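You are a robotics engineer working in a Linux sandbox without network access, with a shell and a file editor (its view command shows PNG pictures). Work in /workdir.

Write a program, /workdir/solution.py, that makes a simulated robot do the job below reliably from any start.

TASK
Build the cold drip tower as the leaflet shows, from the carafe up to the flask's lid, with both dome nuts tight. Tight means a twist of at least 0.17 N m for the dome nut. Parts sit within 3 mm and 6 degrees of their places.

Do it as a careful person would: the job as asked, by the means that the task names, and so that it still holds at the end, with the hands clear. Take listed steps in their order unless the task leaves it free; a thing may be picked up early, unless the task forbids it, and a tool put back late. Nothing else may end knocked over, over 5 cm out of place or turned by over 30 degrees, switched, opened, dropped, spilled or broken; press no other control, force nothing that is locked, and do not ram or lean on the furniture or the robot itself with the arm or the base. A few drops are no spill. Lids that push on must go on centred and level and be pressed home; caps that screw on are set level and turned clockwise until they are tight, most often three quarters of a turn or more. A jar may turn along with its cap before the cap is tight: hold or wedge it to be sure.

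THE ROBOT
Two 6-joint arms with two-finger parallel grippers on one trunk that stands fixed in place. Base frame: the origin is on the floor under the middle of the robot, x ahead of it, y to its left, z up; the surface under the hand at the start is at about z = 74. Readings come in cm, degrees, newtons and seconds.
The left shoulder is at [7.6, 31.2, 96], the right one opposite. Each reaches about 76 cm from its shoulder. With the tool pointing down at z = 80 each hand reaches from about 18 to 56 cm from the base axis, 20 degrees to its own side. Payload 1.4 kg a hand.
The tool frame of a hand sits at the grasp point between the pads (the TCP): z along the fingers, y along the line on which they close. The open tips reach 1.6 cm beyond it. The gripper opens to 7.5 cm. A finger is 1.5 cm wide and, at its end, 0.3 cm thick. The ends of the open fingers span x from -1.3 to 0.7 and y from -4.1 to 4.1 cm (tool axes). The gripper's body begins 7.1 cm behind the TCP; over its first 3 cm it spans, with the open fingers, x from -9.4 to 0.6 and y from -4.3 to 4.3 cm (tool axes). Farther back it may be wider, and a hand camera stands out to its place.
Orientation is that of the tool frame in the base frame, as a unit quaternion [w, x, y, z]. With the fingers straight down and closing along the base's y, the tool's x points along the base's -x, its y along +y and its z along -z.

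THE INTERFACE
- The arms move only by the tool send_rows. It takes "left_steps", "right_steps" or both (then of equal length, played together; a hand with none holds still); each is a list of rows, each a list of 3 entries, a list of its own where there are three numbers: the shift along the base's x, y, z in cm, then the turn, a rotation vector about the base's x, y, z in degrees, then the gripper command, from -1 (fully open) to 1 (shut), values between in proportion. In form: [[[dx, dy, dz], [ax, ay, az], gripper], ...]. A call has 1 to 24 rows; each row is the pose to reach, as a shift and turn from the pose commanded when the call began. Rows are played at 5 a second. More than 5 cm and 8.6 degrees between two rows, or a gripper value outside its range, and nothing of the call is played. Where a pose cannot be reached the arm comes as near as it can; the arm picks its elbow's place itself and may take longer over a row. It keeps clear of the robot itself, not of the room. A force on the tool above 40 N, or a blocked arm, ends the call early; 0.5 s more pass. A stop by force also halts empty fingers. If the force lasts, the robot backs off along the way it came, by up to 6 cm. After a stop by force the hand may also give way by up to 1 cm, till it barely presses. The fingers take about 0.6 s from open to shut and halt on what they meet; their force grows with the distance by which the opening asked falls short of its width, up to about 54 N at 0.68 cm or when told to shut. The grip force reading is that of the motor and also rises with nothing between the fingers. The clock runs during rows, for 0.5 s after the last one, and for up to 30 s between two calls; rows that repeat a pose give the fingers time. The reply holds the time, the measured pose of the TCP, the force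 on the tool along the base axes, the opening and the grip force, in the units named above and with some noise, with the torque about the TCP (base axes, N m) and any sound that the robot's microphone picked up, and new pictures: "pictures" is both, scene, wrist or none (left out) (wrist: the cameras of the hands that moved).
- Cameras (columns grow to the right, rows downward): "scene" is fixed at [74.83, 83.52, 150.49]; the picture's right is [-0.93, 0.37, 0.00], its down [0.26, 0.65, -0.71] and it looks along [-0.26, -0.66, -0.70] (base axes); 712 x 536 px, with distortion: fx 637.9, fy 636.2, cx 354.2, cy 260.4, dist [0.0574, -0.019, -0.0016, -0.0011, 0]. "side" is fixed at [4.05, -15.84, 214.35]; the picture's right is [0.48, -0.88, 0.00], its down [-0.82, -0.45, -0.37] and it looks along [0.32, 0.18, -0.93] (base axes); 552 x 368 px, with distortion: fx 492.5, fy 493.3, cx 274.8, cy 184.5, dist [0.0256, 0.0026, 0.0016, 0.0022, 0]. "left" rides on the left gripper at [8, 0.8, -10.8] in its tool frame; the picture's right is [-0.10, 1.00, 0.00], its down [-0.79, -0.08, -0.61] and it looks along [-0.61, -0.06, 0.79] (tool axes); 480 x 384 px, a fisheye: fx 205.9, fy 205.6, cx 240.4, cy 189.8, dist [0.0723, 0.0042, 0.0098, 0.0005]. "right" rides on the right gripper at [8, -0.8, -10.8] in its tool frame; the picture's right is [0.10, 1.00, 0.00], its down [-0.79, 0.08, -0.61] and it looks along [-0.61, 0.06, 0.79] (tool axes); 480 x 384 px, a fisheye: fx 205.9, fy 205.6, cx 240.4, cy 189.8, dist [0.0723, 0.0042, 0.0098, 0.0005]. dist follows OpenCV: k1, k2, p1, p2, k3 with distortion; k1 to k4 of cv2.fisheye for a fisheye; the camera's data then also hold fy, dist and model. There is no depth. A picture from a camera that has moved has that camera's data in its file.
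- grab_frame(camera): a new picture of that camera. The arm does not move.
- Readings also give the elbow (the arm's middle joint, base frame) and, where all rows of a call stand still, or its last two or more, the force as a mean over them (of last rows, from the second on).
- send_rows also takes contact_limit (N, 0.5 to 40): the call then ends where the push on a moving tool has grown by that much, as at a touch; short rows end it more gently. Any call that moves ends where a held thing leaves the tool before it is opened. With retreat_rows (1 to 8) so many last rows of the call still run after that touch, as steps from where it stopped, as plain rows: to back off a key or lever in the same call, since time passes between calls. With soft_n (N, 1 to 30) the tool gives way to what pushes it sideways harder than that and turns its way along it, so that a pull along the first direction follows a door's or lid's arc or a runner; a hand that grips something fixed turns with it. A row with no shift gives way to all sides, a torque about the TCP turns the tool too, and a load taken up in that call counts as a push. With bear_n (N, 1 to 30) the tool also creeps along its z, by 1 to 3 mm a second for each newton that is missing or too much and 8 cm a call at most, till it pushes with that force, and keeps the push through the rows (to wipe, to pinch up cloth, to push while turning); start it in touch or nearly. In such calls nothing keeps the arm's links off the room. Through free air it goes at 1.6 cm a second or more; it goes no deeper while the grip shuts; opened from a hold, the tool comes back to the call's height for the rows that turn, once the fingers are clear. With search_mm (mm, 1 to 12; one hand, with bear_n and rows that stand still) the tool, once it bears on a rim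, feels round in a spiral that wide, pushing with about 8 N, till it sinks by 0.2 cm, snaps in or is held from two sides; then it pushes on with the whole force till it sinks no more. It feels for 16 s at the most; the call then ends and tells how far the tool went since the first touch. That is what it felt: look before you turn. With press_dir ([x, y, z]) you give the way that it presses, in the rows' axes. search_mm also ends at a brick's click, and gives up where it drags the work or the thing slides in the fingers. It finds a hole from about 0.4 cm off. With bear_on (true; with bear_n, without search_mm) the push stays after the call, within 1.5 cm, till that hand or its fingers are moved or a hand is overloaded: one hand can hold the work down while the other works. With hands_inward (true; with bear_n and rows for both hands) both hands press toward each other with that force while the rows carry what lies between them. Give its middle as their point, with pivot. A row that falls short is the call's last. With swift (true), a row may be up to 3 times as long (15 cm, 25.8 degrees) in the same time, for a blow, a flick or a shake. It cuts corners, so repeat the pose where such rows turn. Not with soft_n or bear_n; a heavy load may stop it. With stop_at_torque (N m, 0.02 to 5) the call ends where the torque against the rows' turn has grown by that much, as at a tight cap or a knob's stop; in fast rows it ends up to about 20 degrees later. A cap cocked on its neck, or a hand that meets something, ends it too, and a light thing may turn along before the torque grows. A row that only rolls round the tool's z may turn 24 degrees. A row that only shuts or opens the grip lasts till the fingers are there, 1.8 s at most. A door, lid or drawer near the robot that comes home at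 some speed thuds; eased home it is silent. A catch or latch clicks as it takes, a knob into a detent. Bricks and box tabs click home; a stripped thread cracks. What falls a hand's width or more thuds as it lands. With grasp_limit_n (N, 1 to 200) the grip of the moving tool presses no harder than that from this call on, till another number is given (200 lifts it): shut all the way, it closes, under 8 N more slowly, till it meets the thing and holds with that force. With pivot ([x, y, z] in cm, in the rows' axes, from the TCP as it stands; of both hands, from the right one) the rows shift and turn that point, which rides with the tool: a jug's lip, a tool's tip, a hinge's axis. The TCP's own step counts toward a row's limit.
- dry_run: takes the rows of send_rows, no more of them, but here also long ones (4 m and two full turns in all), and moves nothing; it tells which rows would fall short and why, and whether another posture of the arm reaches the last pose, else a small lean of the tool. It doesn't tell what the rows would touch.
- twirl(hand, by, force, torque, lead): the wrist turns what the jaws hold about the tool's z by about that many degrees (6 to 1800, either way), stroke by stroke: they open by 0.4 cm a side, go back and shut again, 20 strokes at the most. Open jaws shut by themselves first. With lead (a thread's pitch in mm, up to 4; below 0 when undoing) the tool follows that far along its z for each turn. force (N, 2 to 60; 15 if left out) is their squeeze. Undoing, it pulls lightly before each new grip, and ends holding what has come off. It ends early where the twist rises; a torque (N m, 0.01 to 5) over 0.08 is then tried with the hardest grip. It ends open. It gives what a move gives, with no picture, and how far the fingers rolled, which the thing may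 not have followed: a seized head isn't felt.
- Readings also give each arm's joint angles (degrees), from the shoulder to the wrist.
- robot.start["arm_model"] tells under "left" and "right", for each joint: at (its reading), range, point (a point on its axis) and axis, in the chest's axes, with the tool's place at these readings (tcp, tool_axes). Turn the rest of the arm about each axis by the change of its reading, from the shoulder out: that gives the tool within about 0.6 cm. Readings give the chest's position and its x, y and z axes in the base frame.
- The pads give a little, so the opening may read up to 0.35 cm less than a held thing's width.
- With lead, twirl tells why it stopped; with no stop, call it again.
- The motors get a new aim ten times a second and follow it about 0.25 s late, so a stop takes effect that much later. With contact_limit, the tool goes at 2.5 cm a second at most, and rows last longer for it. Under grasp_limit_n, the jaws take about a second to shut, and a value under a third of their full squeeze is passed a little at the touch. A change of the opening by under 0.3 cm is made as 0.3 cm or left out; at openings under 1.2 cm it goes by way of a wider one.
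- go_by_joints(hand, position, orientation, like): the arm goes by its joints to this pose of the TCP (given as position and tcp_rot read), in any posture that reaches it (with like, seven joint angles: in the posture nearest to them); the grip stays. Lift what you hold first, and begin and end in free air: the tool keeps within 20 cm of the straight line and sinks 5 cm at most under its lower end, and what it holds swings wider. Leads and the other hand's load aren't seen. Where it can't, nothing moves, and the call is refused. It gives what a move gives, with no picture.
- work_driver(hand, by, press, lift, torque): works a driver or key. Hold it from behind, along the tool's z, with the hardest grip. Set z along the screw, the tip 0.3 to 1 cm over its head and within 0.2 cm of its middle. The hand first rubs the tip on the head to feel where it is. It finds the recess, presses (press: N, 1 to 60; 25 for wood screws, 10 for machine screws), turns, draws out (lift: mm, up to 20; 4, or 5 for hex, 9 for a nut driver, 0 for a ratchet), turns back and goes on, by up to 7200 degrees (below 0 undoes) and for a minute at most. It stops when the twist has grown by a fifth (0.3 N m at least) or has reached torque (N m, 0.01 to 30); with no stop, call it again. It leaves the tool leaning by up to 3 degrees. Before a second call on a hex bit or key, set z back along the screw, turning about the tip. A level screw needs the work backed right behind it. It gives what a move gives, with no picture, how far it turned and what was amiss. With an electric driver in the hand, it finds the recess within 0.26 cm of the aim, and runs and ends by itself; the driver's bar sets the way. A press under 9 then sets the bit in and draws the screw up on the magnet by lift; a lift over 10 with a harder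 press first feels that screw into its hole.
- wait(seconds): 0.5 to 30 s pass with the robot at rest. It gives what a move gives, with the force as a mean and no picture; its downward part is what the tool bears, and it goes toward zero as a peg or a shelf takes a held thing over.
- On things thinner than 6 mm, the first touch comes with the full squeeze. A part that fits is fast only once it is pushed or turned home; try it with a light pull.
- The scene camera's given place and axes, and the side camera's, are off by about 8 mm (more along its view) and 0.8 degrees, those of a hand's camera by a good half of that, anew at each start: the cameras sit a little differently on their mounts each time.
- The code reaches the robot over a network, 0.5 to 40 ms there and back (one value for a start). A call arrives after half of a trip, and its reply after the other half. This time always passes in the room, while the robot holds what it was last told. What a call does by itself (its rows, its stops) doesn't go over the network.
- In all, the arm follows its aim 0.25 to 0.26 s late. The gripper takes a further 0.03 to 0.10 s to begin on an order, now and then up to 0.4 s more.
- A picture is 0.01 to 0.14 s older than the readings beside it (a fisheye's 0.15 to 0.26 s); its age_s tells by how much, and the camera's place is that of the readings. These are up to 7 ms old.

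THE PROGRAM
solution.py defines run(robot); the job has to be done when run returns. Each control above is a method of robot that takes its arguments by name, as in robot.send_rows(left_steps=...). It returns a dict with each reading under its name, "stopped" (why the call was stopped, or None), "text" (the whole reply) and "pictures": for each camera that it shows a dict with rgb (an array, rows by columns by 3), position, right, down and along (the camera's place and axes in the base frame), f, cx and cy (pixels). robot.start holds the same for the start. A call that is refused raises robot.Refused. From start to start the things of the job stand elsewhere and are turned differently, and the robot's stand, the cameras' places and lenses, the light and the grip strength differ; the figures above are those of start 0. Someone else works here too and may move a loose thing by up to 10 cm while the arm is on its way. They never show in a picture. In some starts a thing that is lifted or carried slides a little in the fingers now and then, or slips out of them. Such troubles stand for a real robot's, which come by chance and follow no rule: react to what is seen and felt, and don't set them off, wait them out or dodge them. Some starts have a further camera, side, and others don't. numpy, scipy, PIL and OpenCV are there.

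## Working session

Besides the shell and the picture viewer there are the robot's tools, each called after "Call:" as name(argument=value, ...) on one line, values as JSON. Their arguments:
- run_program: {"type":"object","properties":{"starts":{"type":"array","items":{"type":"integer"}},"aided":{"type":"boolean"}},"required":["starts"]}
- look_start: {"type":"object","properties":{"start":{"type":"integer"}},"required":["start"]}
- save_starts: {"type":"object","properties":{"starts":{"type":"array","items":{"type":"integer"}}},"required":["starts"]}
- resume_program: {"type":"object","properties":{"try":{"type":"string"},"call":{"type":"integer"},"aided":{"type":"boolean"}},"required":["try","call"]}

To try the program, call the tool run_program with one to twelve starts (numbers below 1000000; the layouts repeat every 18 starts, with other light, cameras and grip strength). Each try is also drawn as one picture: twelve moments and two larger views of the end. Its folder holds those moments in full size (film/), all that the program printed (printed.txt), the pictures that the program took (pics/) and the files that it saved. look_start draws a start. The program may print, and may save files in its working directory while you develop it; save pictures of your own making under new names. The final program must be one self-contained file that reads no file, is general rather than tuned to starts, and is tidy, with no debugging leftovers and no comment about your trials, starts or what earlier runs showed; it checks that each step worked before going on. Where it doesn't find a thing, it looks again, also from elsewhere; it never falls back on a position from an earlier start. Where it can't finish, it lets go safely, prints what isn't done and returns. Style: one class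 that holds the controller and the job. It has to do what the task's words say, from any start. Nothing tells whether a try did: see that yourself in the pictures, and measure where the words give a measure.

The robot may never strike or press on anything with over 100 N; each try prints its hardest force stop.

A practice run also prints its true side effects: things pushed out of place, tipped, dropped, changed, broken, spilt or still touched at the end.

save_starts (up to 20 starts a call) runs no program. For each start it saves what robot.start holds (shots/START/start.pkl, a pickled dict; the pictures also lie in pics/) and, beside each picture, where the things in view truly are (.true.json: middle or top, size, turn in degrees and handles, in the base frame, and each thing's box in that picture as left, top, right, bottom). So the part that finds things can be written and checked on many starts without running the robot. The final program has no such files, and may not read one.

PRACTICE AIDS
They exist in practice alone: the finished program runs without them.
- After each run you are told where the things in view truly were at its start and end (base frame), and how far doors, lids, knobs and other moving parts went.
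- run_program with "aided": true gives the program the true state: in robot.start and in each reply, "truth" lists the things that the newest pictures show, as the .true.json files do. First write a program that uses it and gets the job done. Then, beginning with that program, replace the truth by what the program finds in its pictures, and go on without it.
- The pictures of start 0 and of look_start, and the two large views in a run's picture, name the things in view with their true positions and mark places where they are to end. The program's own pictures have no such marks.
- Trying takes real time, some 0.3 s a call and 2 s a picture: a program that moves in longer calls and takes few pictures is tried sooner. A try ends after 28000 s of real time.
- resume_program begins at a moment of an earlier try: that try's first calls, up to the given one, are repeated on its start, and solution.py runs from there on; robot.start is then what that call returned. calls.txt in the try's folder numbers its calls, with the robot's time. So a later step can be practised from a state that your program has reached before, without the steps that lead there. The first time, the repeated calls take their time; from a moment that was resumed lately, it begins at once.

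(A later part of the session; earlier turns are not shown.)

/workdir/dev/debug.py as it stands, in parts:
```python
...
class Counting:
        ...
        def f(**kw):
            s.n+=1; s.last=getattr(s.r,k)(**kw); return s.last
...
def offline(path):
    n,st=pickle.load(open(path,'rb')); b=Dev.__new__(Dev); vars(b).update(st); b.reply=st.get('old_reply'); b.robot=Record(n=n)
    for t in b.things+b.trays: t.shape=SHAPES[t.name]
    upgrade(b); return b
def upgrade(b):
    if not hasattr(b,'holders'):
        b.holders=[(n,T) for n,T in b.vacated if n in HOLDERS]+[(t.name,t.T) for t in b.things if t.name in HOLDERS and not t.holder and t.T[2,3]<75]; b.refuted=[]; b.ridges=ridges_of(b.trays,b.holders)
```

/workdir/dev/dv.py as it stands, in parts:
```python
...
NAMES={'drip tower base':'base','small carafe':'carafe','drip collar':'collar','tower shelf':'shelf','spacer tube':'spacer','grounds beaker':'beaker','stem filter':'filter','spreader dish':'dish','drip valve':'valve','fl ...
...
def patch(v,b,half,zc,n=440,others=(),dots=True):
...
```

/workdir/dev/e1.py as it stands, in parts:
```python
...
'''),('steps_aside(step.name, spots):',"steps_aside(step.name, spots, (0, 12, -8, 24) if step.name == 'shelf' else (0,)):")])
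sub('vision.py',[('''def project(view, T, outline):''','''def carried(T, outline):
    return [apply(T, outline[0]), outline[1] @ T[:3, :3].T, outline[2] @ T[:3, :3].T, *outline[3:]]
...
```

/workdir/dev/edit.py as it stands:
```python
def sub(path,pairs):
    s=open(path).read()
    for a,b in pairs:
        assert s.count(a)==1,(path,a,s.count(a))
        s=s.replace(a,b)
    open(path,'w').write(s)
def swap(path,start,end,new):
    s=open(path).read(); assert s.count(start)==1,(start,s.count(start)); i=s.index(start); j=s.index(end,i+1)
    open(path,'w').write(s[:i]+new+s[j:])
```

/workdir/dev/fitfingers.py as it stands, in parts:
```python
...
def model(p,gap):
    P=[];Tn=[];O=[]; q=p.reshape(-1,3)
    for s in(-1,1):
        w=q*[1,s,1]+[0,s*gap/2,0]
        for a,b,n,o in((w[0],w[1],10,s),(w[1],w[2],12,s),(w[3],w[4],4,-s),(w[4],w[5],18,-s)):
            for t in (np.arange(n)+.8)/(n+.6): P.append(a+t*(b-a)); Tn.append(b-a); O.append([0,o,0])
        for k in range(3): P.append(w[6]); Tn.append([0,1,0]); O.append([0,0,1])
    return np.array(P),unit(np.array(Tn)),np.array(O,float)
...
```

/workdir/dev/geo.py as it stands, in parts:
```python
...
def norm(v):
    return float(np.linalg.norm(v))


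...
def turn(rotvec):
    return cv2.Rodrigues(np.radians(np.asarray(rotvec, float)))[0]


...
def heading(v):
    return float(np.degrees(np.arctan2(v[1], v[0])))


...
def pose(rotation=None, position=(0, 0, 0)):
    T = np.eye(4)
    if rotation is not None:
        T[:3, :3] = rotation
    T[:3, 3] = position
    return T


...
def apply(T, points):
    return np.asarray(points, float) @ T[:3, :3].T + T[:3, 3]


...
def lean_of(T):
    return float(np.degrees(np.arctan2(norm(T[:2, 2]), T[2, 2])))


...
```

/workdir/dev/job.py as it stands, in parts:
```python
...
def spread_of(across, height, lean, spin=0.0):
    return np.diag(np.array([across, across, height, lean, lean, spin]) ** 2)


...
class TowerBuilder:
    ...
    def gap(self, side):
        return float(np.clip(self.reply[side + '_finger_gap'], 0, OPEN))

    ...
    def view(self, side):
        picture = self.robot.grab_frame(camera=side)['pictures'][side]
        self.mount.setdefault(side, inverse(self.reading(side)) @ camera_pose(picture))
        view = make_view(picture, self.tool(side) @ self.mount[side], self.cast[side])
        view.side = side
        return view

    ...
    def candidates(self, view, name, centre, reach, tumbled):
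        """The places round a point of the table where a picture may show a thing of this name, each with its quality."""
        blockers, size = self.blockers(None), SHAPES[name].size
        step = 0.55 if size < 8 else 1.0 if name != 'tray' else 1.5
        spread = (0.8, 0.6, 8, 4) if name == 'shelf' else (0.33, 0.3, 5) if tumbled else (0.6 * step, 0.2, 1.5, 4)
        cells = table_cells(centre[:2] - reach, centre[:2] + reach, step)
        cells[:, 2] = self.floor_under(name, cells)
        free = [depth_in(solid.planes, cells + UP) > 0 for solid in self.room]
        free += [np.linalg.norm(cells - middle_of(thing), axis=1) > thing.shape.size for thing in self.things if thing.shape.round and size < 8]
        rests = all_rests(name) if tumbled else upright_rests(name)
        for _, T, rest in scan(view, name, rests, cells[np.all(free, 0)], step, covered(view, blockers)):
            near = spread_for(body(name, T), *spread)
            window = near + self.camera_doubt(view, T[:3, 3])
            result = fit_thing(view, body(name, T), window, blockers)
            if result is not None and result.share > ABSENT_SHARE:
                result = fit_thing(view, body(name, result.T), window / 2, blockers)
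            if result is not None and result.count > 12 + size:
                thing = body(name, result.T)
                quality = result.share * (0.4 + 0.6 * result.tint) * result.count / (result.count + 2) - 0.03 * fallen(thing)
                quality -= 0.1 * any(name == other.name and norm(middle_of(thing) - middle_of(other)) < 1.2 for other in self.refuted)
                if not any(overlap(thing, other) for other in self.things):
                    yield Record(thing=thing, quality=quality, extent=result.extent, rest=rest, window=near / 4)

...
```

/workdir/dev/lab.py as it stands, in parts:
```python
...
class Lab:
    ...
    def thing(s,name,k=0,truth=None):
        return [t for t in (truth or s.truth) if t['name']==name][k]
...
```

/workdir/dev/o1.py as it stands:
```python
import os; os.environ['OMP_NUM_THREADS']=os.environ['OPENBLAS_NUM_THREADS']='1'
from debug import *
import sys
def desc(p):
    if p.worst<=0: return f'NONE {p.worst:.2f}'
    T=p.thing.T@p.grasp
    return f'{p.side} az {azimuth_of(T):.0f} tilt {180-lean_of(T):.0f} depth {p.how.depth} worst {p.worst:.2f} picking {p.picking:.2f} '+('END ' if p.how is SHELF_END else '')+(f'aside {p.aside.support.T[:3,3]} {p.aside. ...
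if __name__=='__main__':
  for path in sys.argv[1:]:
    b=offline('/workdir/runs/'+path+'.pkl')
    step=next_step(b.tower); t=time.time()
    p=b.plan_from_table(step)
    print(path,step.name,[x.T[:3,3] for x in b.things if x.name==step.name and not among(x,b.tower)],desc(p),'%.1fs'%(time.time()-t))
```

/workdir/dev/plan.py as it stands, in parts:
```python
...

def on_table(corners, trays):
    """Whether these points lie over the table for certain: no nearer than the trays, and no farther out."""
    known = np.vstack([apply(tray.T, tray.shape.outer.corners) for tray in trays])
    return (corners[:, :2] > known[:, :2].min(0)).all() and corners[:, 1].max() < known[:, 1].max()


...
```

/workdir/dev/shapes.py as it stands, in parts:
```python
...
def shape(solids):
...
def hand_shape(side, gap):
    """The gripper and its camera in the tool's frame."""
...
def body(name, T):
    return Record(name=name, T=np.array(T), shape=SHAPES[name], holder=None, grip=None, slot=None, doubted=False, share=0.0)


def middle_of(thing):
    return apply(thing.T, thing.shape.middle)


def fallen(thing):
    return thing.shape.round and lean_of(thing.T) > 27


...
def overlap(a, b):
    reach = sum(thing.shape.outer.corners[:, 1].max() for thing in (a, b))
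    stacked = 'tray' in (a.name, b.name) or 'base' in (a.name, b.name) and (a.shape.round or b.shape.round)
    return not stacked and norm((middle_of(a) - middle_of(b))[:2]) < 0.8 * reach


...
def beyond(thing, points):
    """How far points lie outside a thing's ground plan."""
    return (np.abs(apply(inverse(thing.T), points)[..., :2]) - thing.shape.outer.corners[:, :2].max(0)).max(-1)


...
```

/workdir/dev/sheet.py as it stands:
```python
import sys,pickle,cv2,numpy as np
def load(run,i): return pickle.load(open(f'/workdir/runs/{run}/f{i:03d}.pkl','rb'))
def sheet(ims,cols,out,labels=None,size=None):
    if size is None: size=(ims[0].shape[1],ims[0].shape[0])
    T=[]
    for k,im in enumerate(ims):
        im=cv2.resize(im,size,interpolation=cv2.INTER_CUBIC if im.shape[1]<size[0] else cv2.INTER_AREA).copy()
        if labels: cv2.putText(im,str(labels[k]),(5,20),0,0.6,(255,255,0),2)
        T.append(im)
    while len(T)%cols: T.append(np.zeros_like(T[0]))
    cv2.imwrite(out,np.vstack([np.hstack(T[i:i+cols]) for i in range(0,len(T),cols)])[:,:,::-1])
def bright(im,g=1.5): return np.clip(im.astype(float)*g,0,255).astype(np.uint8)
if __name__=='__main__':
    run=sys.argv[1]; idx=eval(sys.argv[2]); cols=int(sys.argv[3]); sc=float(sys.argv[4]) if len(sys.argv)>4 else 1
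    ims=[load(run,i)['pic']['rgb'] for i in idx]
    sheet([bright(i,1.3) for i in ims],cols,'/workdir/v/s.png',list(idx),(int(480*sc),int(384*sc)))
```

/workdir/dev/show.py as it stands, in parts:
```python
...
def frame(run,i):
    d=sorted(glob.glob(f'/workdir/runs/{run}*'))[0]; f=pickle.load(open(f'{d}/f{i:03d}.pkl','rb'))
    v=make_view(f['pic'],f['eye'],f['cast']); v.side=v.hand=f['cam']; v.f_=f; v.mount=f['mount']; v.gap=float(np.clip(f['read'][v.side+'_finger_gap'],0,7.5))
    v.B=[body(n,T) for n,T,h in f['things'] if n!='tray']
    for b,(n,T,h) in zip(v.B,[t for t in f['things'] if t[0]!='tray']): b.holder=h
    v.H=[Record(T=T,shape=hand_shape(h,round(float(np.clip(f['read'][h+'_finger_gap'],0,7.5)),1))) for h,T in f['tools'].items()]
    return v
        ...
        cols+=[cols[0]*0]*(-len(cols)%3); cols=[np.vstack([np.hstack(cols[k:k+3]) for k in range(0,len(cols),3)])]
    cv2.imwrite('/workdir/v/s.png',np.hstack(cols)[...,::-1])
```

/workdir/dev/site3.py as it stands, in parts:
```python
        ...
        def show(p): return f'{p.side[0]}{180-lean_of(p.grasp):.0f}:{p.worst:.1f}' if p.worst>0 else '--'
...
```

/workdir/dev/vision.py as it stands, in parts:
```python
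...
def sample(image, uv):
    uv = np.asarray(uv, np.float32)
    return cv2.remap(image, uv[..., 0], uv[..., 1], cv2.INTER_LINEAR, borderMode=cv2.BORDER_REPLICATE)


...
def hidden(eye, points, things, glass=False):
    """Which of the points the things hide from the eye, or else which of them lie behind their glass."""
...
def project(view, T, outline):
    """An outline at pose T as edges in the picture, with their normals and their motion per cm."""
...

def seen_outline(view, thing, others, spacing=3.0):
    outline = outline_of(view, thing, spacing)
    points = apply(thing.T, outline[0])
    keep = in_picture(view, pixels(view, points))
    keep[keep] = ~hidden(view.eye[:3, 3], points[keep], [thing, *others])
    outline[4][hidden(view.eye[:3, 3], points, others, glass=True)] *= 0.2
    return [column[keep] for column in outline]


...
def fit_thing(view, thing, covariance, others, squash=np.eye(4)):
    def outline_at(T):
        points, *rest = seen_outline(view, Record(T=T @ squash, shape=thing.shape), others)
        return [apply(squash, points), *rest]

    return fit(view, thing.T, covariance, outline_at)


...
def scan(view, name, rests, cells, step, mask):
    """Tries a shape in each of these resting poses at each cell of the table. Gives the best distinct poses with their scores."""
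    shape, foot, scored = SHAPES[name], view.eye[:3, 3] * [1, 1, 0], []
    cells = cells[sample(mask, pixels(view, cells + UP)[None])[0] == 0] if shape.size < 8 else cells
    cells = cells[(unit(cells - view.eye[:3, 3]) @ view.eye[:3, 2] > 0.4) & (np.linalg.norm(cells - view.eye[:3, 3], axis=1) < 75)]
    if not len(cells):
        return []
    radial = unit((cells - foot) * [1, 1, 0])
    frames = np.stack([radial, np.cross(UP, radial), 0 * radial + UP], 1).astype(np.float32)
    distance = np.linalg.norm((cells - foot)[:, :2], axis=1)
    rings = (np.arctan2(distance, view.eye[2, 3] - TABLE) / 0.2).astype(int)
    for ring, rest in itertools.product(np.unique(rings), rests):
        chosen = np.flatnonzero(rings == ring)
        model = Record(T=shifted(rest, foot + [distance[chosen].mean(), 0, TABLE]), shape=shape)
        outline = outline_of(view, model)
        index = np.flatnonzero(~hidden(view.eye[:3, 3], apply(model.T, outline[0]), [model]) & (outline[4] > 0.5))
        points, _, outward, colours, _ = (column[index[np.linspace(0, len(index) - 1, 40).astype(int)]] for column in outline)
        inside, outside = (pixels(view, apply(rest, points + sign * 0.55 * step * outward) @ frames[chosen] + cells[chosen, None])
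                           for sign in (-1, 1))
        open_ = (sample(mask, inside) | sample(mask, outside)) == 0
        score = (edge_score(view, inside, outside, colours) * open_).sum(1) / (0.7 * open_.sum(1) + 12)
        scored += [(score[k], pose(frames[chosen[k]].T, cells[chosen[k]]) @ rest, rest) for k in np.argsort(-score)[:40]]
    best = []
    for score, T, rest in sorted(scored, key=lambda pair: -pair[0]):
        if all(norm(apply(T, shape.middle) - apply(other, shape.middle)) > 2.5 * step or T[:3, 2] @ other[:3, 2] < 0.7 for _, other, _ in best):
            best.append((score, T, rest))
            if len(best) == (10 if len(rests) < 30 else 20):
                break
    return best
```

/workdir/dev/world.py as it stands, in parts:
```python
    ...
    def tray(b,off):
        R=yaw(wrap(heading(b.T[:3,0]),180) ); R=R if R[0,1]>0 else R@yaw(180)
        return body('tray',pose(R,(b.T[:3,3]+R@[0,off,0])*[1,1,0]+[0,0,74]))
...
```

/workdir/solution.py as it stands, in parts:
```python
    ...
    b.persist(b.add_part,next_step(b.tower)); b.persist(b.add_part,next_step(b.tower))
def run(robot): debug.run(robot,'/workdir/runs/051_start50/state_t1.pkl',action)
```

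```bash
cd /workdir/dev; python3 - <<'EOF'
from show import *
cols=[]
for i in (10,11,12,15,21,37):
    v=frame('053_start50',i)
    b=body('carafe',pose(None,[37.5,41.1,73]))
    cols.append(patch(v,b,11,4,440,dots=False))
cv2.imwrite('/workdir/v/s.png',np.vstack([np.hstack(cols[:3]),np.hstack(cols[3:])])[...,::-1])
EOF
sed -n '/^def truth_bodies/,/^def /p;/^def patch/,/^def /p' dv.py
```

```text
def truth_bodies(truth):
    B=[]
    for t in [t for t in truth if t['name'] in NAMES]:
        b=body(NAMES[t['name']],pose(yaw(t['yaw']),np.array(t['centre'])-[0,0,t['size'][2]/2])); b.tilt=t['tilt']
        if t['tilt']==0: b.T[2,3]=t['foot_top_z'][0]
        B.append(b)
    return B
def frame_view(f,mount=None,cast=(0,0)):
def patch(v,b,half,zc,n=440,others=(),dots=True):
    im,to=upright(v,b.T,half,zc,n)
    if dots:
        ol=seen_outline(v,b,[o for o in others if o is not b])
        if len(ol[0]):
            e=project(v,b.T,ol)
            o,c=find_edges(v,e,2)
            for p,oo,cc in zip(to(e.points),o,c): cv2.circle(im,tuple(int(a) for a in np.round(p*16)),22,(0,255,0) if abs(oo)<.6 and cc>.25 else (255,0,255),-1,cv2.LINE_AA,4)
    return im
def find_mount(f):
```

View /workdir/v/s.png

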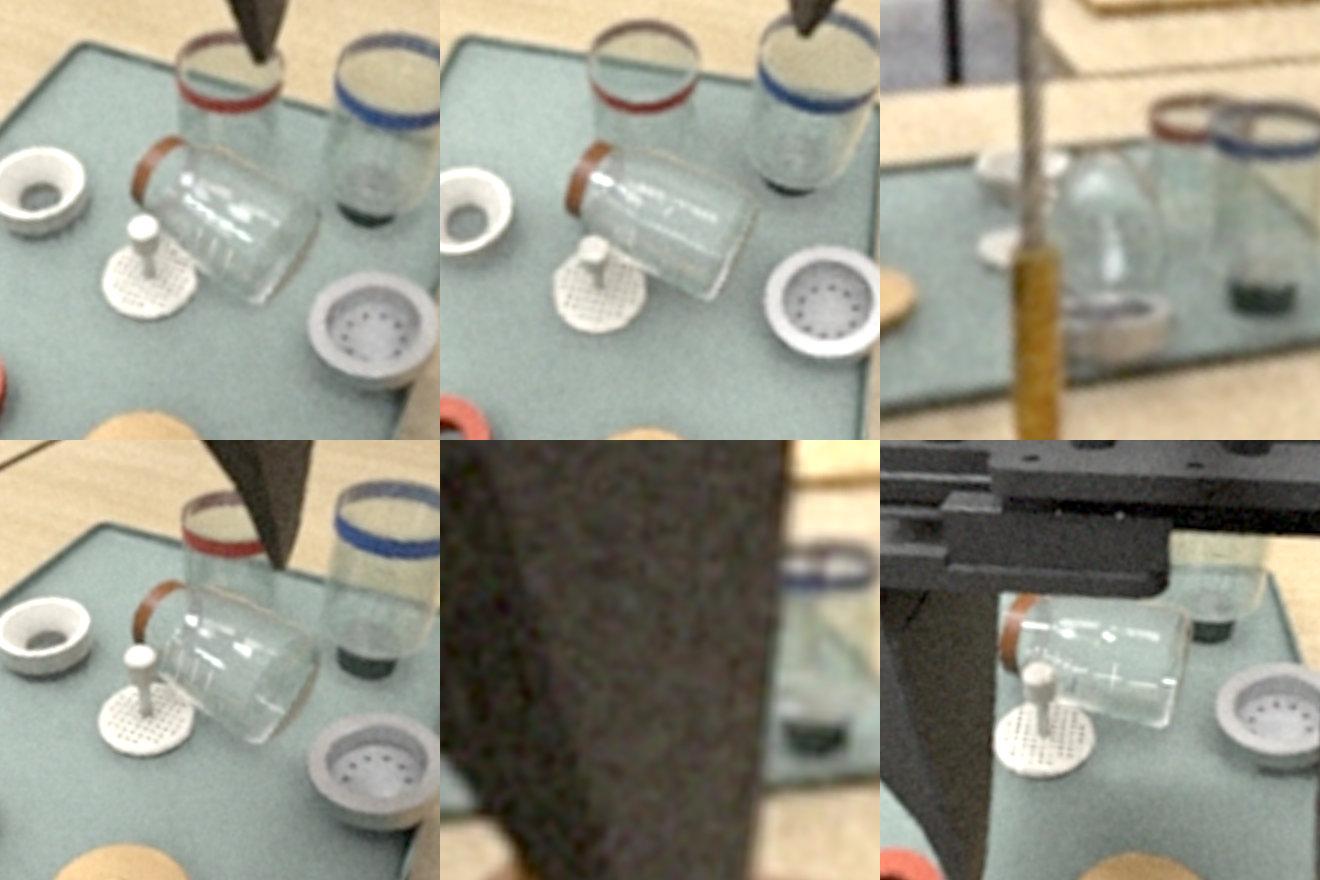

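```bash
cd /workdir/dev; python3 - <<'EOF'
from edit import *
sub('shapes.py',[("norm((middle_of(a) - middle_of(b))[:2]) < 0.8 * reach","norm((middle_of(a) - middle_of(b))[:2]) < (0.55 if fallen(a) or fallen(b) else 0.8) * reach")])
sub('job.py',[("""        free += [np.linalg.norm(cells - middle_of(thing), axis=1) > thing.shape.size for thing in self.things if thing.shape.round and size < 8]
""","""        if size < 8:
            free += [np.linalg.norm((cells - middle_of(thing))[:, :2], axis=1) > thing.shape.radius for thing in self.things if thing.shape.round]
            free += [cells[:, 0] > known_table(self.trays)[0][0]]
""")])
sub('plan.py',[('''def on_table(corners, trays):
    """Whether these points lie over the table for certain: no nearer than the trays, and no farther out."""
    known = np.vstack([apply(tray.T, tray.shape.outer.corners) for tray in trays])
    return (corners[:, :2] > known[:, :2].min(0)).all() and corners[:, 1].max() < known[:, 1].max()
''','''def known_table(trays):
    """The corners of what is table for certain: no nearer than the trays, and no farther out."""
    corners = np.vstack([apply(tray.T, tray.shape.outer.corners) for tray in trays])
    return corners[:, :2].min(0), np.array([np.inf, corners[:, 1].max()])


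def on_table(points, trays):
    low, high = known_table(trays)
    return ((points[:, :2] > low) & (points[:, :2] < high)).all()
''')])
EOF
cat > o6.py <<'EOF'
# o6.py state run name frames... : tumbled candidates
from o1 import *
import show
def cands(b,run,i,name,top=4,reach=28,centre=None):
    v=show.frame(run,i); f=v.f_
    b.reply={**b.reply,**f['read']}
    x=[x for x in f['truth'] or [] if dv.NAMES.get(x['name'])==name]
    x=max(x,key=lambda x:x['tilt']) if x else None
    c=np.array(x['centre']) if x else centre
    b.things=[t for t in v.B if not (t.name==name and (t.holder or t.T[2,3]<80) and (name not in('nut','spacer') or c is not None and norm(middle_of(t)-c)<6))]
    b.hand=lambda side:Record(T=f['tools'][side],shape=hand_shape(side,round(b.gap(side),1)))
    b.refuted=[]
    t=time.time(); o=sorted(b.candidates(v,name,c,reach,True),key=lambda o:-o.quality)
    print(run,i,name,x and (x['centre'],x['tilt']),'%.1fs'%(time.time()-t))
    for k in o[:top]: print('    q %.2f'%k.quality,'err',middle_of(k.thing)-c,'lean %.0f hd %.0f'%(lean_of(k.thing.T),heading(k.thing.T[:3,2])))
    return v,o
if __name__=='__main__':
    b=offline('/workdir/runs/'+sys.argv[1]+'.pkl')
    for i in sys.argv[4:]: cands(b,sys.argv[2],int(i),sys.argv[3],centre=np.array([37.5,41.1,77.3]))
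EOF
python3 o6.py 051_start50/state_t1 053_start50 carafe 10 11 12 15 18 37; grep -n -A12 "LOST valve" ../runs/051_start45/log.txt | cut -c1-200; grep -n -A8 "LOST seal" ../runs/043_start10/log.txt | cut -c1-200 | head -12; ls ../runs/043_start10/state*
```

```text
053_start50 10 carafe ([37.5, 41.1, 77.3], 90) 2.7s
    q 0.46 err [ 0.58  0.31 -0.39] lean 92 hd 75
    q 0.35 err [2.6  7.18 0.08] lean 91 hd -110
    q 0.35 err [-5.41 -8.    0.16] lean 88 hd -93
    q 0.34 err [-7.4  -7.94  0.04] lean 88 hd -91
053_start50 11 carafe ([37.5, 41.1, 77.3], 90) 2.7s
    q 0.42 err [0.14 0.04 0.03] lean 90 hd 73
    q 0.40 err [ 1.96  7.8  -0.08] lean 95 hd -98
    q 0.33 err [ 3.35 27.04 -0.39] lean 90 hd 96
    q 0.32 err [-1.02 24.88  1.03] lean 1 hd 45
053_start50 12 carafe ([37.5, 41.1, 77.3], 90) 1.4s
    q 0.69 err [-18.09 -19.9   -0.54] lean 85 hd -180
    q 0.66 err [-18.06 -23.34  -0.16] lean 84 hd -180
    q 0.64 err [-18.06 -21.59  -0.22] lean 84 hd -180
    q 0.64 err [-18.05 -25.84  -0.06] lean 84 hd -180
053_start50 15 carafe ([37.5, 41.1, 77.3], 90) 2.8s
    q 0.49 err [-9.33 -8.1   0.38] lean 85 hd -88
    q 0.46 err [-6.37 -7.98 -0.2 ] lean 85 hd -86
    q 0.38 err [-7.68 -8.    0.08] lean 86 hd -87
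    q 0.37 err [-10.28  -8.08   0.86] lean 86 hd -89
053_start50 18 carafe ([37.5, 41.1, 77.3], 90) 1.3s
    q 0.67 err [-18.12 -19.42  -0.57] lean 84 hd 180
    q 0.66 err [-18.05 -20.83   0.09] lean 84 hd 180
    q 0.66 err [-18.07  -8.87  -0.17] lean 85 hd -180
    q 0.65 err [-18.08 -25.74   0.05] lean 84 hd 180
053_start50 37 carafe ([37.5, 41.1, 77.3], 90) 1.6s
    q 0.47 err [ 4.56 25.41 -1.08] lean 93 hd -51
    q 0.43 err [ 5.53 26.2  -0.94] lean 93 hd -51
    q 0.41 err [-5.24 22.34  0.53] lean 3 hd 68
    q 0.40 err [ 0.08 27.68 -0.6 ] lean 85 hd 128
585:[743 1064s] LOST valve [ 33.44 -14.77  88.42] gap 3.31
586-[744 1066s] FIND AGAIN valve [ 33.44 -14.77  74.4 ]
587-[746 1068s]   f282 look r shel:0.85/0.8/25 shel:0.85/0.9/48 base:0.94/0.8/101 spac:0.95/0.8/28 
588-[746 1068s] TRUTH elsewhere valve [31.4, -12.3, 76.9] tilt 90 yaw -168.0
589-[746 1068s]   f283 find r ['valve']  
590-[748 1070s]   f283 look r shel:0.84/0.7/20 shel:0.84/0.9/47 base:0.94/0.8/101 spac:0.91/0.8/28 
591-[748 1070s]   f284 find r ['valve']  
592-[750 1072s]   f284 look l flas:0.89/0.7/79 lid:0.82/1.0/91 cara:-? spac:-? 
593-[750 1072s]   f285 find l ['valve']  
594-[752 1074s]   f285 look r shel:0.92/0.8/88 base:0.96/0.8/100 shel:0.91/0.8/59 spac:1.00/0.9/46 
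595-[752 1074s]   f286 find r ['valve']  
596-[754 1078s]   f286 look l shel:0.90/0.9/112 shel:0.81/0.9/82 spac:0.78/0.9/55 base:0.88/0.9/104 
597-[754 1078s]   f287 find l ['valve'] valv:0.66/0.8/44 valve err[-0.83  2.79 -0.5 ] lean 0.0/90
--
703:[854 1226s] LOST valve [ 30.83 -12.21  77.85] gap 2.47
704-[855 1227s] FIND AGAIN valve [ 30.83 -12.21  74.4 ]
705-[858 1231s]   f333 look r shel:-? shel:0.78/0.8/38 base:0.95/0.8/93 spac:-? 
706-[858 1231s] TRUTH elsewhere valve [28.6, -10.2, 76.9] tilt 90 yaw 160.0
707-[858 1231s] pick valve right az 96 tilt 34 worst 2.3 [ 28.91 -10.28  74.29]
708-[860 1235s]   f334 look r base:0.95/0.9/130 shel:0.70/0.6/26 shel:0.92/0.8/42 cara:-? valv:0.52/0.9/159? err[ 0.14  0.11 -0.62] lean 7.3/90
709-[860 1235s] TROUBLE RuntimeError('the valve is not where it was') pick:546 < fetch:638 < add_part:868 < persist:959
710-[860 1235s] == saved t8
711-[860 1235s] FIND AGAIN valve [ 28.9  -10.28  74.29]
712-[863 1240s]   f335 look r shel:-? shel:0.81/0.8/52 base:0.95/0.8/97 spac:0.87/0.9/15 
713-[863 1240s] pick valve right az 104 tilt 31 worst 2.2 [ 29.07 -10.35  74.2 ]
714-[865 1244s]   f336 look r base:0.92/0.8/142 shel:0.85/0.6/49 shel:0.90/0.9/41 cara:0.89/0.9/12 valv:0.51/0.9/149? err[ 0.21  0.11 -0.73] lean 10.5/90
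715-[865 1244s] TROUBLE RuntimeError('the valve is not where it was') pick:546 < fetch:638 < add_part:868 < persist:959
609:[738 847s] LOST seal [ 45.97  16.66 107.69] gap 1.84
610-[739 848s] FIND AGAIN seal [45.97 16.66 74.4 ]
611-[741 851s]   f344 look l shel:0.94/0.9/61 spac:0.83/0.9/47 shel:0.78/0.7/83 base:0.84/0.7/86 
612-[741 851s] TRUTH elsewhere seal [50.6, 16.3, 77.3] tilt 180 yaw -86.0
613-[741 851s]   f345 find l ['seal']  
614-[743 853s]   f345 look l shel:0.93/0.9/59 spac:0.89/0.9/47 shel:0.77/0.8/85 base:0.82/0.8/89 
615-[743 853s]   f346 find l ['seal']  
616-[745 855s]   f346 look l shel:0.91/0.8/70 shel:0.94/0.7/81 base:0.90/0.7/111 spac:0.99/0.8/34 
617-[745 855s]   f347 find l ['seal']  
../runs/043_start10/state_0.pkl
../runs/043_start10/state_1.pkl
../runs/043_start10/state_10.pkl
../runs/043_start10/state_11.pkl
../runs/043_start10/state_12.pkl
../runs/043_start10/state_2.pkl
../runs/043_start10/state_3.pkl
../runs/043_start10/state_4.pkl
../runs/043_start10/state_5.pkl
../runs/043_start10/state_6.pkl
../runs/043_start10/state_7.pkl
../runs/043_start10/state_8.pkl
../runs/043_start10/state_9.pkl
../runs/043_start10/state_survey.pkl
../runs/043_start10/state_t1.pkl
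../runs/043_start10/state_t10.pkl
../runs/043_start10/state_t11.pkl
../runs/043_start10/state_t12.pkl
../runs/043_start10/state_t13.pkl
../runs/043_start10/state_t14.pkl
../runs/043_start10/state_t15.pkl
../runs/043_start10/state_t16.pkl
../runs/043_start10/state_t17.pkl
../runs/043_start10/state_t2.pkl
../runs/043_start10/state_t3.pkl
../runs/043_start10/state_t4.pkl
../runs/043_start10/state_t5.pkl
../runs/043_start10/state_t6.pkl
../runs/043_start10/state_t7.pkl
../runs/043_start10/state_t8.pkl
../runs/043_start10/state_t9.pkl
```

```bash
cd /workdir/dev; python3 - <<'EOF'
from o6 import *
from dv import *
b=offline('/workdir/runs/051_start50/state_t1.pkl')
cols=[]
R=yaw(75)@turn([0,90,0]); T=pose(R,np.array([37.65,41.2,77.3])-R@SHAPES['carafe'].middle)
for i in (10,11,15,37):
    v=show.frame('053_start50',i); others=[t for t in v.B if t.name!='carafe']+v.H
    r=fit_thing(v,body('carafe',T),spread_of(.3,.3,3),others)
    print(r.share,r.tint,r.count)
    c=body('carafe',r.T)
    cols.append(np.vstack([patch(v,c,6,4.3,440,dots=False),patch(v,c,6,4.3,440,others=others)]))
    e=project(v,r.T,seen_outline(v,c,others)); k=e.weights>.5
    print(np.median(sample(v.tone,(e.uv-1.5*e.normal)[k][None])[0],0))
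cv2.imwrite('/workdir/v/s.png',np.hstack(cols)[...,::-1])
EOF
```

```text
0.6517976677147638 0.5642635817608701 65.4
[ 4.43 -0.15  0.18]
0.6544733643565122 0.6004223435969376 61.8
[ 4.43 -0.14  0.17]
0.6670790828365954 0.5852683922317846 68.8
[ 4.47 -0.15  0.17]
0.826780411871056 0.7031348656627747 15.2
[ 3.97 -0.15  0.17]
```

View /workdir/v/s.png

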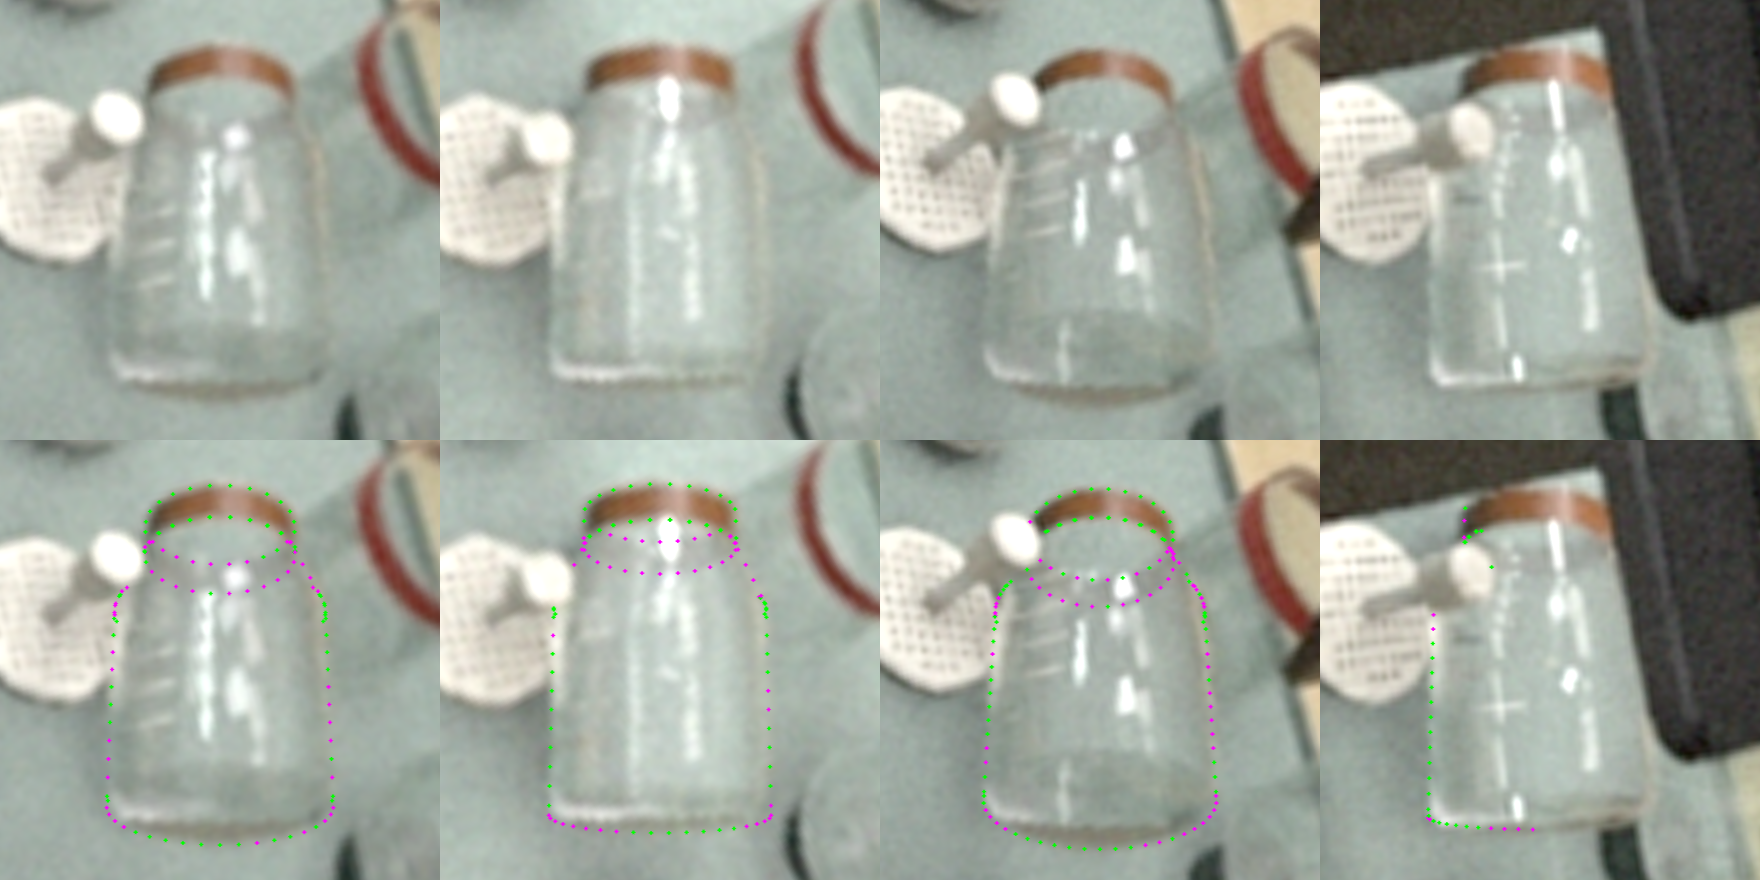

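```bash
cd /workdir/dev; python3 - <<'EOF'
from edit import *
sub('vision.py',[("""    outline[4][hidden(view.eye[:3, 3], points, others, glass=True)] *= 0.2
""","""    outline[4][hidden(view.eye[:3, 3], points, others, glass=True)] *= 0.2
    outline[4][veiled(view, thing, points) & (outline[4] > 0.5)] = 0.1
"""),
("def seen_outline(",'''def veiled(view, thing, points):
    """Which points of a fallen vessel are all but lost behind its own glass."""
    return hidden(view.eye[:3, 3], points, [thing] * fallen(thing), glass=True)


def seen_outline('''),
("""        index = np.flatnonzero(~hidden(view.eye[:3, 3], apply(model.T, outline[0]), [model]) & (outline[4] > 0.5))
""","""        points = apply(model.T, outline[0])
        index = np.flatnonzero(~hidden(view.eye[:3, 3], points, [model]) & ~veiled(view, model, points) & (outline[4] > 0.5))
""")])
sub('job.py',[("cells[:, 0] > known_table(self.trays)[0][0]]","cells[:, 0] > known_table(self.trays)[0][0] + 2]")])
sub('shapes.py',[("return thing.shape.round and lean_of(thing.T) > 27","return bool(thing.shape.round and lean_of(thing.T) > 27)")])
EOF
(python3 o6.py 051_start45/state_t3 051_start45 valve 282 283 285 286 333 335 > /tmp/a1.txt 2>&1;  python3 o6.py 051_start45/state_t3 043_start10 seal 344 345 346 >> /tmp/a1.txt 2>&1) & python3 o6.py 051_start50/state_t1 053_start50 carafe 10 11 12 15 18 37; wait; cat /tmp/a1.txt
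```

```text
053_start50 10 carafe ([37.5, 41.1, 77.3], 90) 2.6s
    q 0.66 err [ 0.6   0.33 -0.41] lean 93 hd 74
    q 0.33 err [24.6  21.1  -0.03] lean 87 hd 50
    q 0.29 err [-3.26  6.58  0.18] lean 89 hd -58
    q 0.29 err [21.27 21.33 -0.3 ] lean 89 hd 64
053_start50 11 carafe ([37.5, 41.1, 77.3], 90) 2.6s
    q 0.65 err [ 0.41  0.14 -0.3 ] lean 92 hd 74
    q 0.40 err [ 1.96  7.8  -0.08] lean 95 hd -98
    q 0.37 err [ 1.38  0.35 -1.01] lean 99 hd 96
    q 0.31 err [19.96 22.86 -0.55] lean 92 hd 68
053_start50 12 carafe ([37.5, 41.1, 77.3], 90) 1.3s
    q 0.43 err [-12.94 -24.98   1.95] lean 90 hd 42
    q 0.34 err [-13.09 -26.87   2.03] lean 88 hd 86
    q 0.31 err [  5.71 -21.9   -0.34] lean 90 hd 75
    q 0.31 err [-12.4  -23.14  -0.18] lean 88 hd 79
051_start45 282 valve ([31.4, -12.3, 76.9], 90) 4.2s
    q 0.74 err [ 0.24 -0.02 -0.2 ] lean 89 hd 100
    q 0.56 err [ 0.62 -0.16 -1.08] lean 36 hd 140
    q 0.53 err [-0.42  1.27 -0.82] lean 39 hd -76
    q 0.48 err [-0.78  0.44  0.12] lean 86 hd -29
051_start45 283 valve ([31.4, -12.3, 76.9], 90) 4.2s
    q 0.70 err [ 0.25 -0.03 -0.16] lean 89 hd 102
    q 0.62 err [-0.56  0.75 -0.23] lean 95 hd -28
    q 0.54 err [ 0.85 -0.16 -1.16] lean 39 hd 142
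    q 0.47 err [ 0.    1.96 -0.49] lean 101 hd -73
051_start45 285 valve ([31.4, -12.3, 76.9], 90) 4.1s
    q 0.75 err [ 0.18 -0.09 -0.27] lean 89 hd 99
    q 0.57 err [ 0.67  0.69 -1.03] lean 93 hd 111
    q 0.55 err [ 0.74  0.02 -0.78] lean 35 hd 158
    q 0.53 err [-0.66  0.72 -0.09] lean 95 hd -21
051_start45 286 valve ([31.4, -12.3, 76.9], 90) 3.2s
    q 0.80 err [ 0.53 -0.74 -0.45] lean 178 hd 129
    q 0.78 err [ 0.06  1.63 -0.12] lean 90 hd -93
    q 0.76 err [ 0.25 -0.09  0.08] lean 175 hd -57
    q 0.71 err [-0.96  1.21 -0.14] lean 90 hd -30
051_start45 333 valve ([28.6, -10.2, 76.9], 90) 3.8s
    q 0.79 err [ 0.22  0.04 -0.27] lean 91 hd 70
    q 0.73 err [ 0.75  1.88 -1.16] lean 44 hd -107
    q 0.71 err [-0.2   0.75 -0.52] lean 101 hd 27
    q 0.67 err [ 0.42  0.31 -0.67] lean 44 hd 83
051_start45 335 valve ([28.6, -10.2, 76.9], 90) 3.4s
    q 0.81 err [ 0.24  0.05 -0.27] lean 92 hd 69
    q 0.81 err [ 0.23  0.02 -0.21] lean 91 hd 69
    q 0.74 err [ 0.52  0.28 -0.79] lean 47 hd 86
    q 0.69 err [ 0.43  1.73 -0.85] lean 101 hd -45
043_start10 344 seal ([50.6, 16.3, 77.3], 180) 2.2s
    q 0.57 err [ 2.09 -0.28 -2.25] lean 10 hd -75
    q 0.54 err [ 0.68  0.14 -0.6 ] lean 65 hd 180
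    q 0.52 err [ 1.42 -0.06 -1.37] lean 73 hd 2
    q 0.50 err [ 0.26  0.11 -0.32] lean 61 hd 74
043_start10 345 seal ([50.6, 16.3, 77.3], 180) 2.3s
    q 0.69 err [ 2.08 -0.29 -2.28] lean 8 hd -65
    q 0.55 err [-0.65  0.59 -0.48] lean 69 hd -53
    q 0.49 err [ 0.73  0.2  -0.57] lean 65 hd -179
    q 0.48 err [ 0.6   0.95 -1.01] lean 78 hd 65
043_start10 346 seal ([50.6, 16.3, 77.3], 180) 1.7s
    q 0.53 err [-0.19  0.53 -0.16] lean 66 hd -71
    q 0.51 err [ 0.9  -0.23 -1.21] lean 76 hd -79
    q 0.32 err [ 1.28  0.98 -0.54] lean 66 hd -157
    q 0.30 err [ 2.21  1.05 -1.29] lean 74 hd -145Traceback (most recent call last):
  File "/workdir/dev/o6.py", line 19, in <module>
    for i in sys.argv[4:]: cands(b,sys.argv[2],int(i),sys.argv[3],centre=np.array([37.5,41.1,77.3]))
                           ~~~~~^^^^^^^^^^^^^^^^^^^^^^^^^^^^^^^^^^^^^^^^^^^^^^^^^^^^^^^^^^^^^^^^^^^^
  File "/workdir/dev/o6.py", line 13, in cands
    t=time.time(); o=sorted(b.candidates(v,name,c,reach,True),key=lambda o:-o.quality)
                     ~~~~~~^^^^^^^^^^^^^^^^^^^^^^^^^^^^^^^^^^^^^^^^^^^^^^^^^^^^^^^^^^^
  File "/workdir/dev/job.py", line 320, in candidates
    for _, T, rest in scan(view, name, rests, cells[np.all(free, 0)], step, covered(view, blockers)):
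                      ~~~~^^^^^^^^^^^^^^^^^^^^^^^^^^^^^^^^^^^^^^^^^^^^^^^^^^^^^^^^^^^^^^^^^^^^^^^^^^
  File "/workdir/dev/vision.py", line 321, in scan
    points, _, outward, colours, _ = (column[index[np.linspace(0, len(index) - 1, 40).astype(int)]] for column in outline)
    ^^^^^^^^^^^^^^^^^^^^^^^^^^^^^^
  File "/workdir/dev/vision.py", line 321, in <genexpr>
    points, _, outward, colours, _ = (column[index[np.linspace(0, len(index) - 1, 40).astype(int)]] for column in outline)
                                             ~~~~~^^^^^^^^^^^^^^^^^^^^^^^^^^^^^^^^^^^^^^^^^^^^^^^^
IndexError: index 0 is out of bounds for axis 0 with size 0
```

```bash
cd /workdir/dev; python3 - <<'EOF'
from edit import *
sub('vision.py',[("""        points, _, outward, colours, _ = (column[index[""","""        if len(index) < 8:
            continue
        points, _, outward, colours, _ = (column[index[""")])
sub('debug.py',[("for n,T in b.vacated if","for n,T in getattr(b,'vacated',[]) if")])
EOF
(python3 o6.py 043_start10/state_12 043_start10 seal 344 345 346 > /tmp/a1.txt 2>&1) & python3 o6.py 051_start50/state_t1 053_start50 carafe 15 18 20; wait; cat /tmp/a1.txt
```

```text
053_start50 15 carafe ([37.5, 41.1, 77.3], 90) 2.7s
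    q 0.72 err [ 0.61  0.42 -0.36] lean 92 hd 74
    q 0.37 err [-3.7  26.38 -0.2 ] lean 88 hd 38
    q 0.35 err [-0.56  0.45 -0.01] lean 91 hd 50
    q 0.33 err [-4.94 24.82 -0.47] lean 90 hd 47
053_start50 18 carafe ([37.5, 41.1, 77.3], 90) 1.3s
    q 0.35 err [ -0.68 -12.07  -0.31] lean 91 hd 174
    q 0.34 err [  3.18 -21.88  -0.39] lean 91 hd 76
    q 0.34 err [-13.59 -21.48  -0.06] lean 88 hd 33
    q 0.33 err [  5.13 -14.81  -0.62] lean 91 hd 35
053_start50 20 carafe ([37.5, 41.1, 77.3], 90) 2.7s
    q 0.64 err [ 0.46  0.49 -0.33] lean 95 hd 74
    q 0.29 err [22.97 20.12 -0.09] lean 87 hd 61
    q 0.29 err [24.1  20.81 -0.41] lean 92 hd 67
    q 0.29 err [11.65 20.99 -0.39] lean 90 hd 55
043_start10 344 seal ([50.6, 16.3, 77.3], 180) 1.9s
    q 0.51 err [-0.68  0.62 -0.49] lean 69 hd -53
    q 0.44 err [ 0.51  0.57 -0.87] lean 70 hd -78
    q 0.38 err [ 1.36  0.54 -1.55] lean 74 hd -84
    q 0.35 err [ 1.17  0.01 -1.34] lean 69 hd 77
043_start10 345 seal ([50.6, 16.3, 77.3], 180) 1.9s
    q 0.54 err [-0.68  0.62 -0.48] lean 68 hd -54
    q 0.51 err [ 1.49  0.1  -1.32] lean 73 hd -139
    q 0.49 err [ 1.15  0.02 -1.28] lean 67 hd 78
    q 0.47 err [ 0.6   0.95 -1.04] lean 79 hd 65
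043_start10 346 seal ([50.6, 16.3, 77.3], 180) 1.8s
    q 0.51 err [ 0.89 -0.21 -1.21] lean 76 hd -79
    q 0.40 err [-0.22  0.55 -0.19] lean 66 hd -71
    q 0.25 err [-0.73  1.84 -0.72] lean 78 hd 57
    q 0.24 err [ 2.21  2.06 -0.95] lean 71 hd -108
```

```bash
cd /workdir/dev; python3 - <<'EOF'
from o6 import *
from dv import *
b=offline('/workdir/runs/043_start10/state_12.pkl')
print(b.tower[0].T[:3,3],heading(b.tower[0].T[:3,0]), beyond(b.tower[0],np.array([50.6,16.3,77])))
cols=[]
R=turn([0,180,0]); T=pose(R,np.array([50.6,16.3,77.3])-R@SHAPES['seal'].middle)
for i in (344,345,346):
    v=show.frame('043_start10',i); others=[t for t in v.B if t.name!='seal']+v.H
    r=fit_thing(v,body('seal',T),spread_of(.3,.3,3),others)
    print(r.share,r.tint,r.count,middle_of(body('seal',r.T)))
    c=body('seal',r.T)
    cols.append(np.vstack([patch(v,c,6,1,400,dots=False),patch(v,c,6,1,400,others=others)]))
cv2.imwrite('/workdir/v/s.png',np.hstack(cols)[...,::-1])
EOF
```

```text
[46.77 10.62 74.08] -4.837806101959395 -0.5699066846672762
0.9259259259259259 0.9890943204492234 27.0 [50.67 16.32 77.35]
0.9259259259259259 0.9872844089921274 27.0 [50.69 16.35 77.35]
0.9645803487997268 0.9923206247134663 33.0 [50.71 16.36 77.35]
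```

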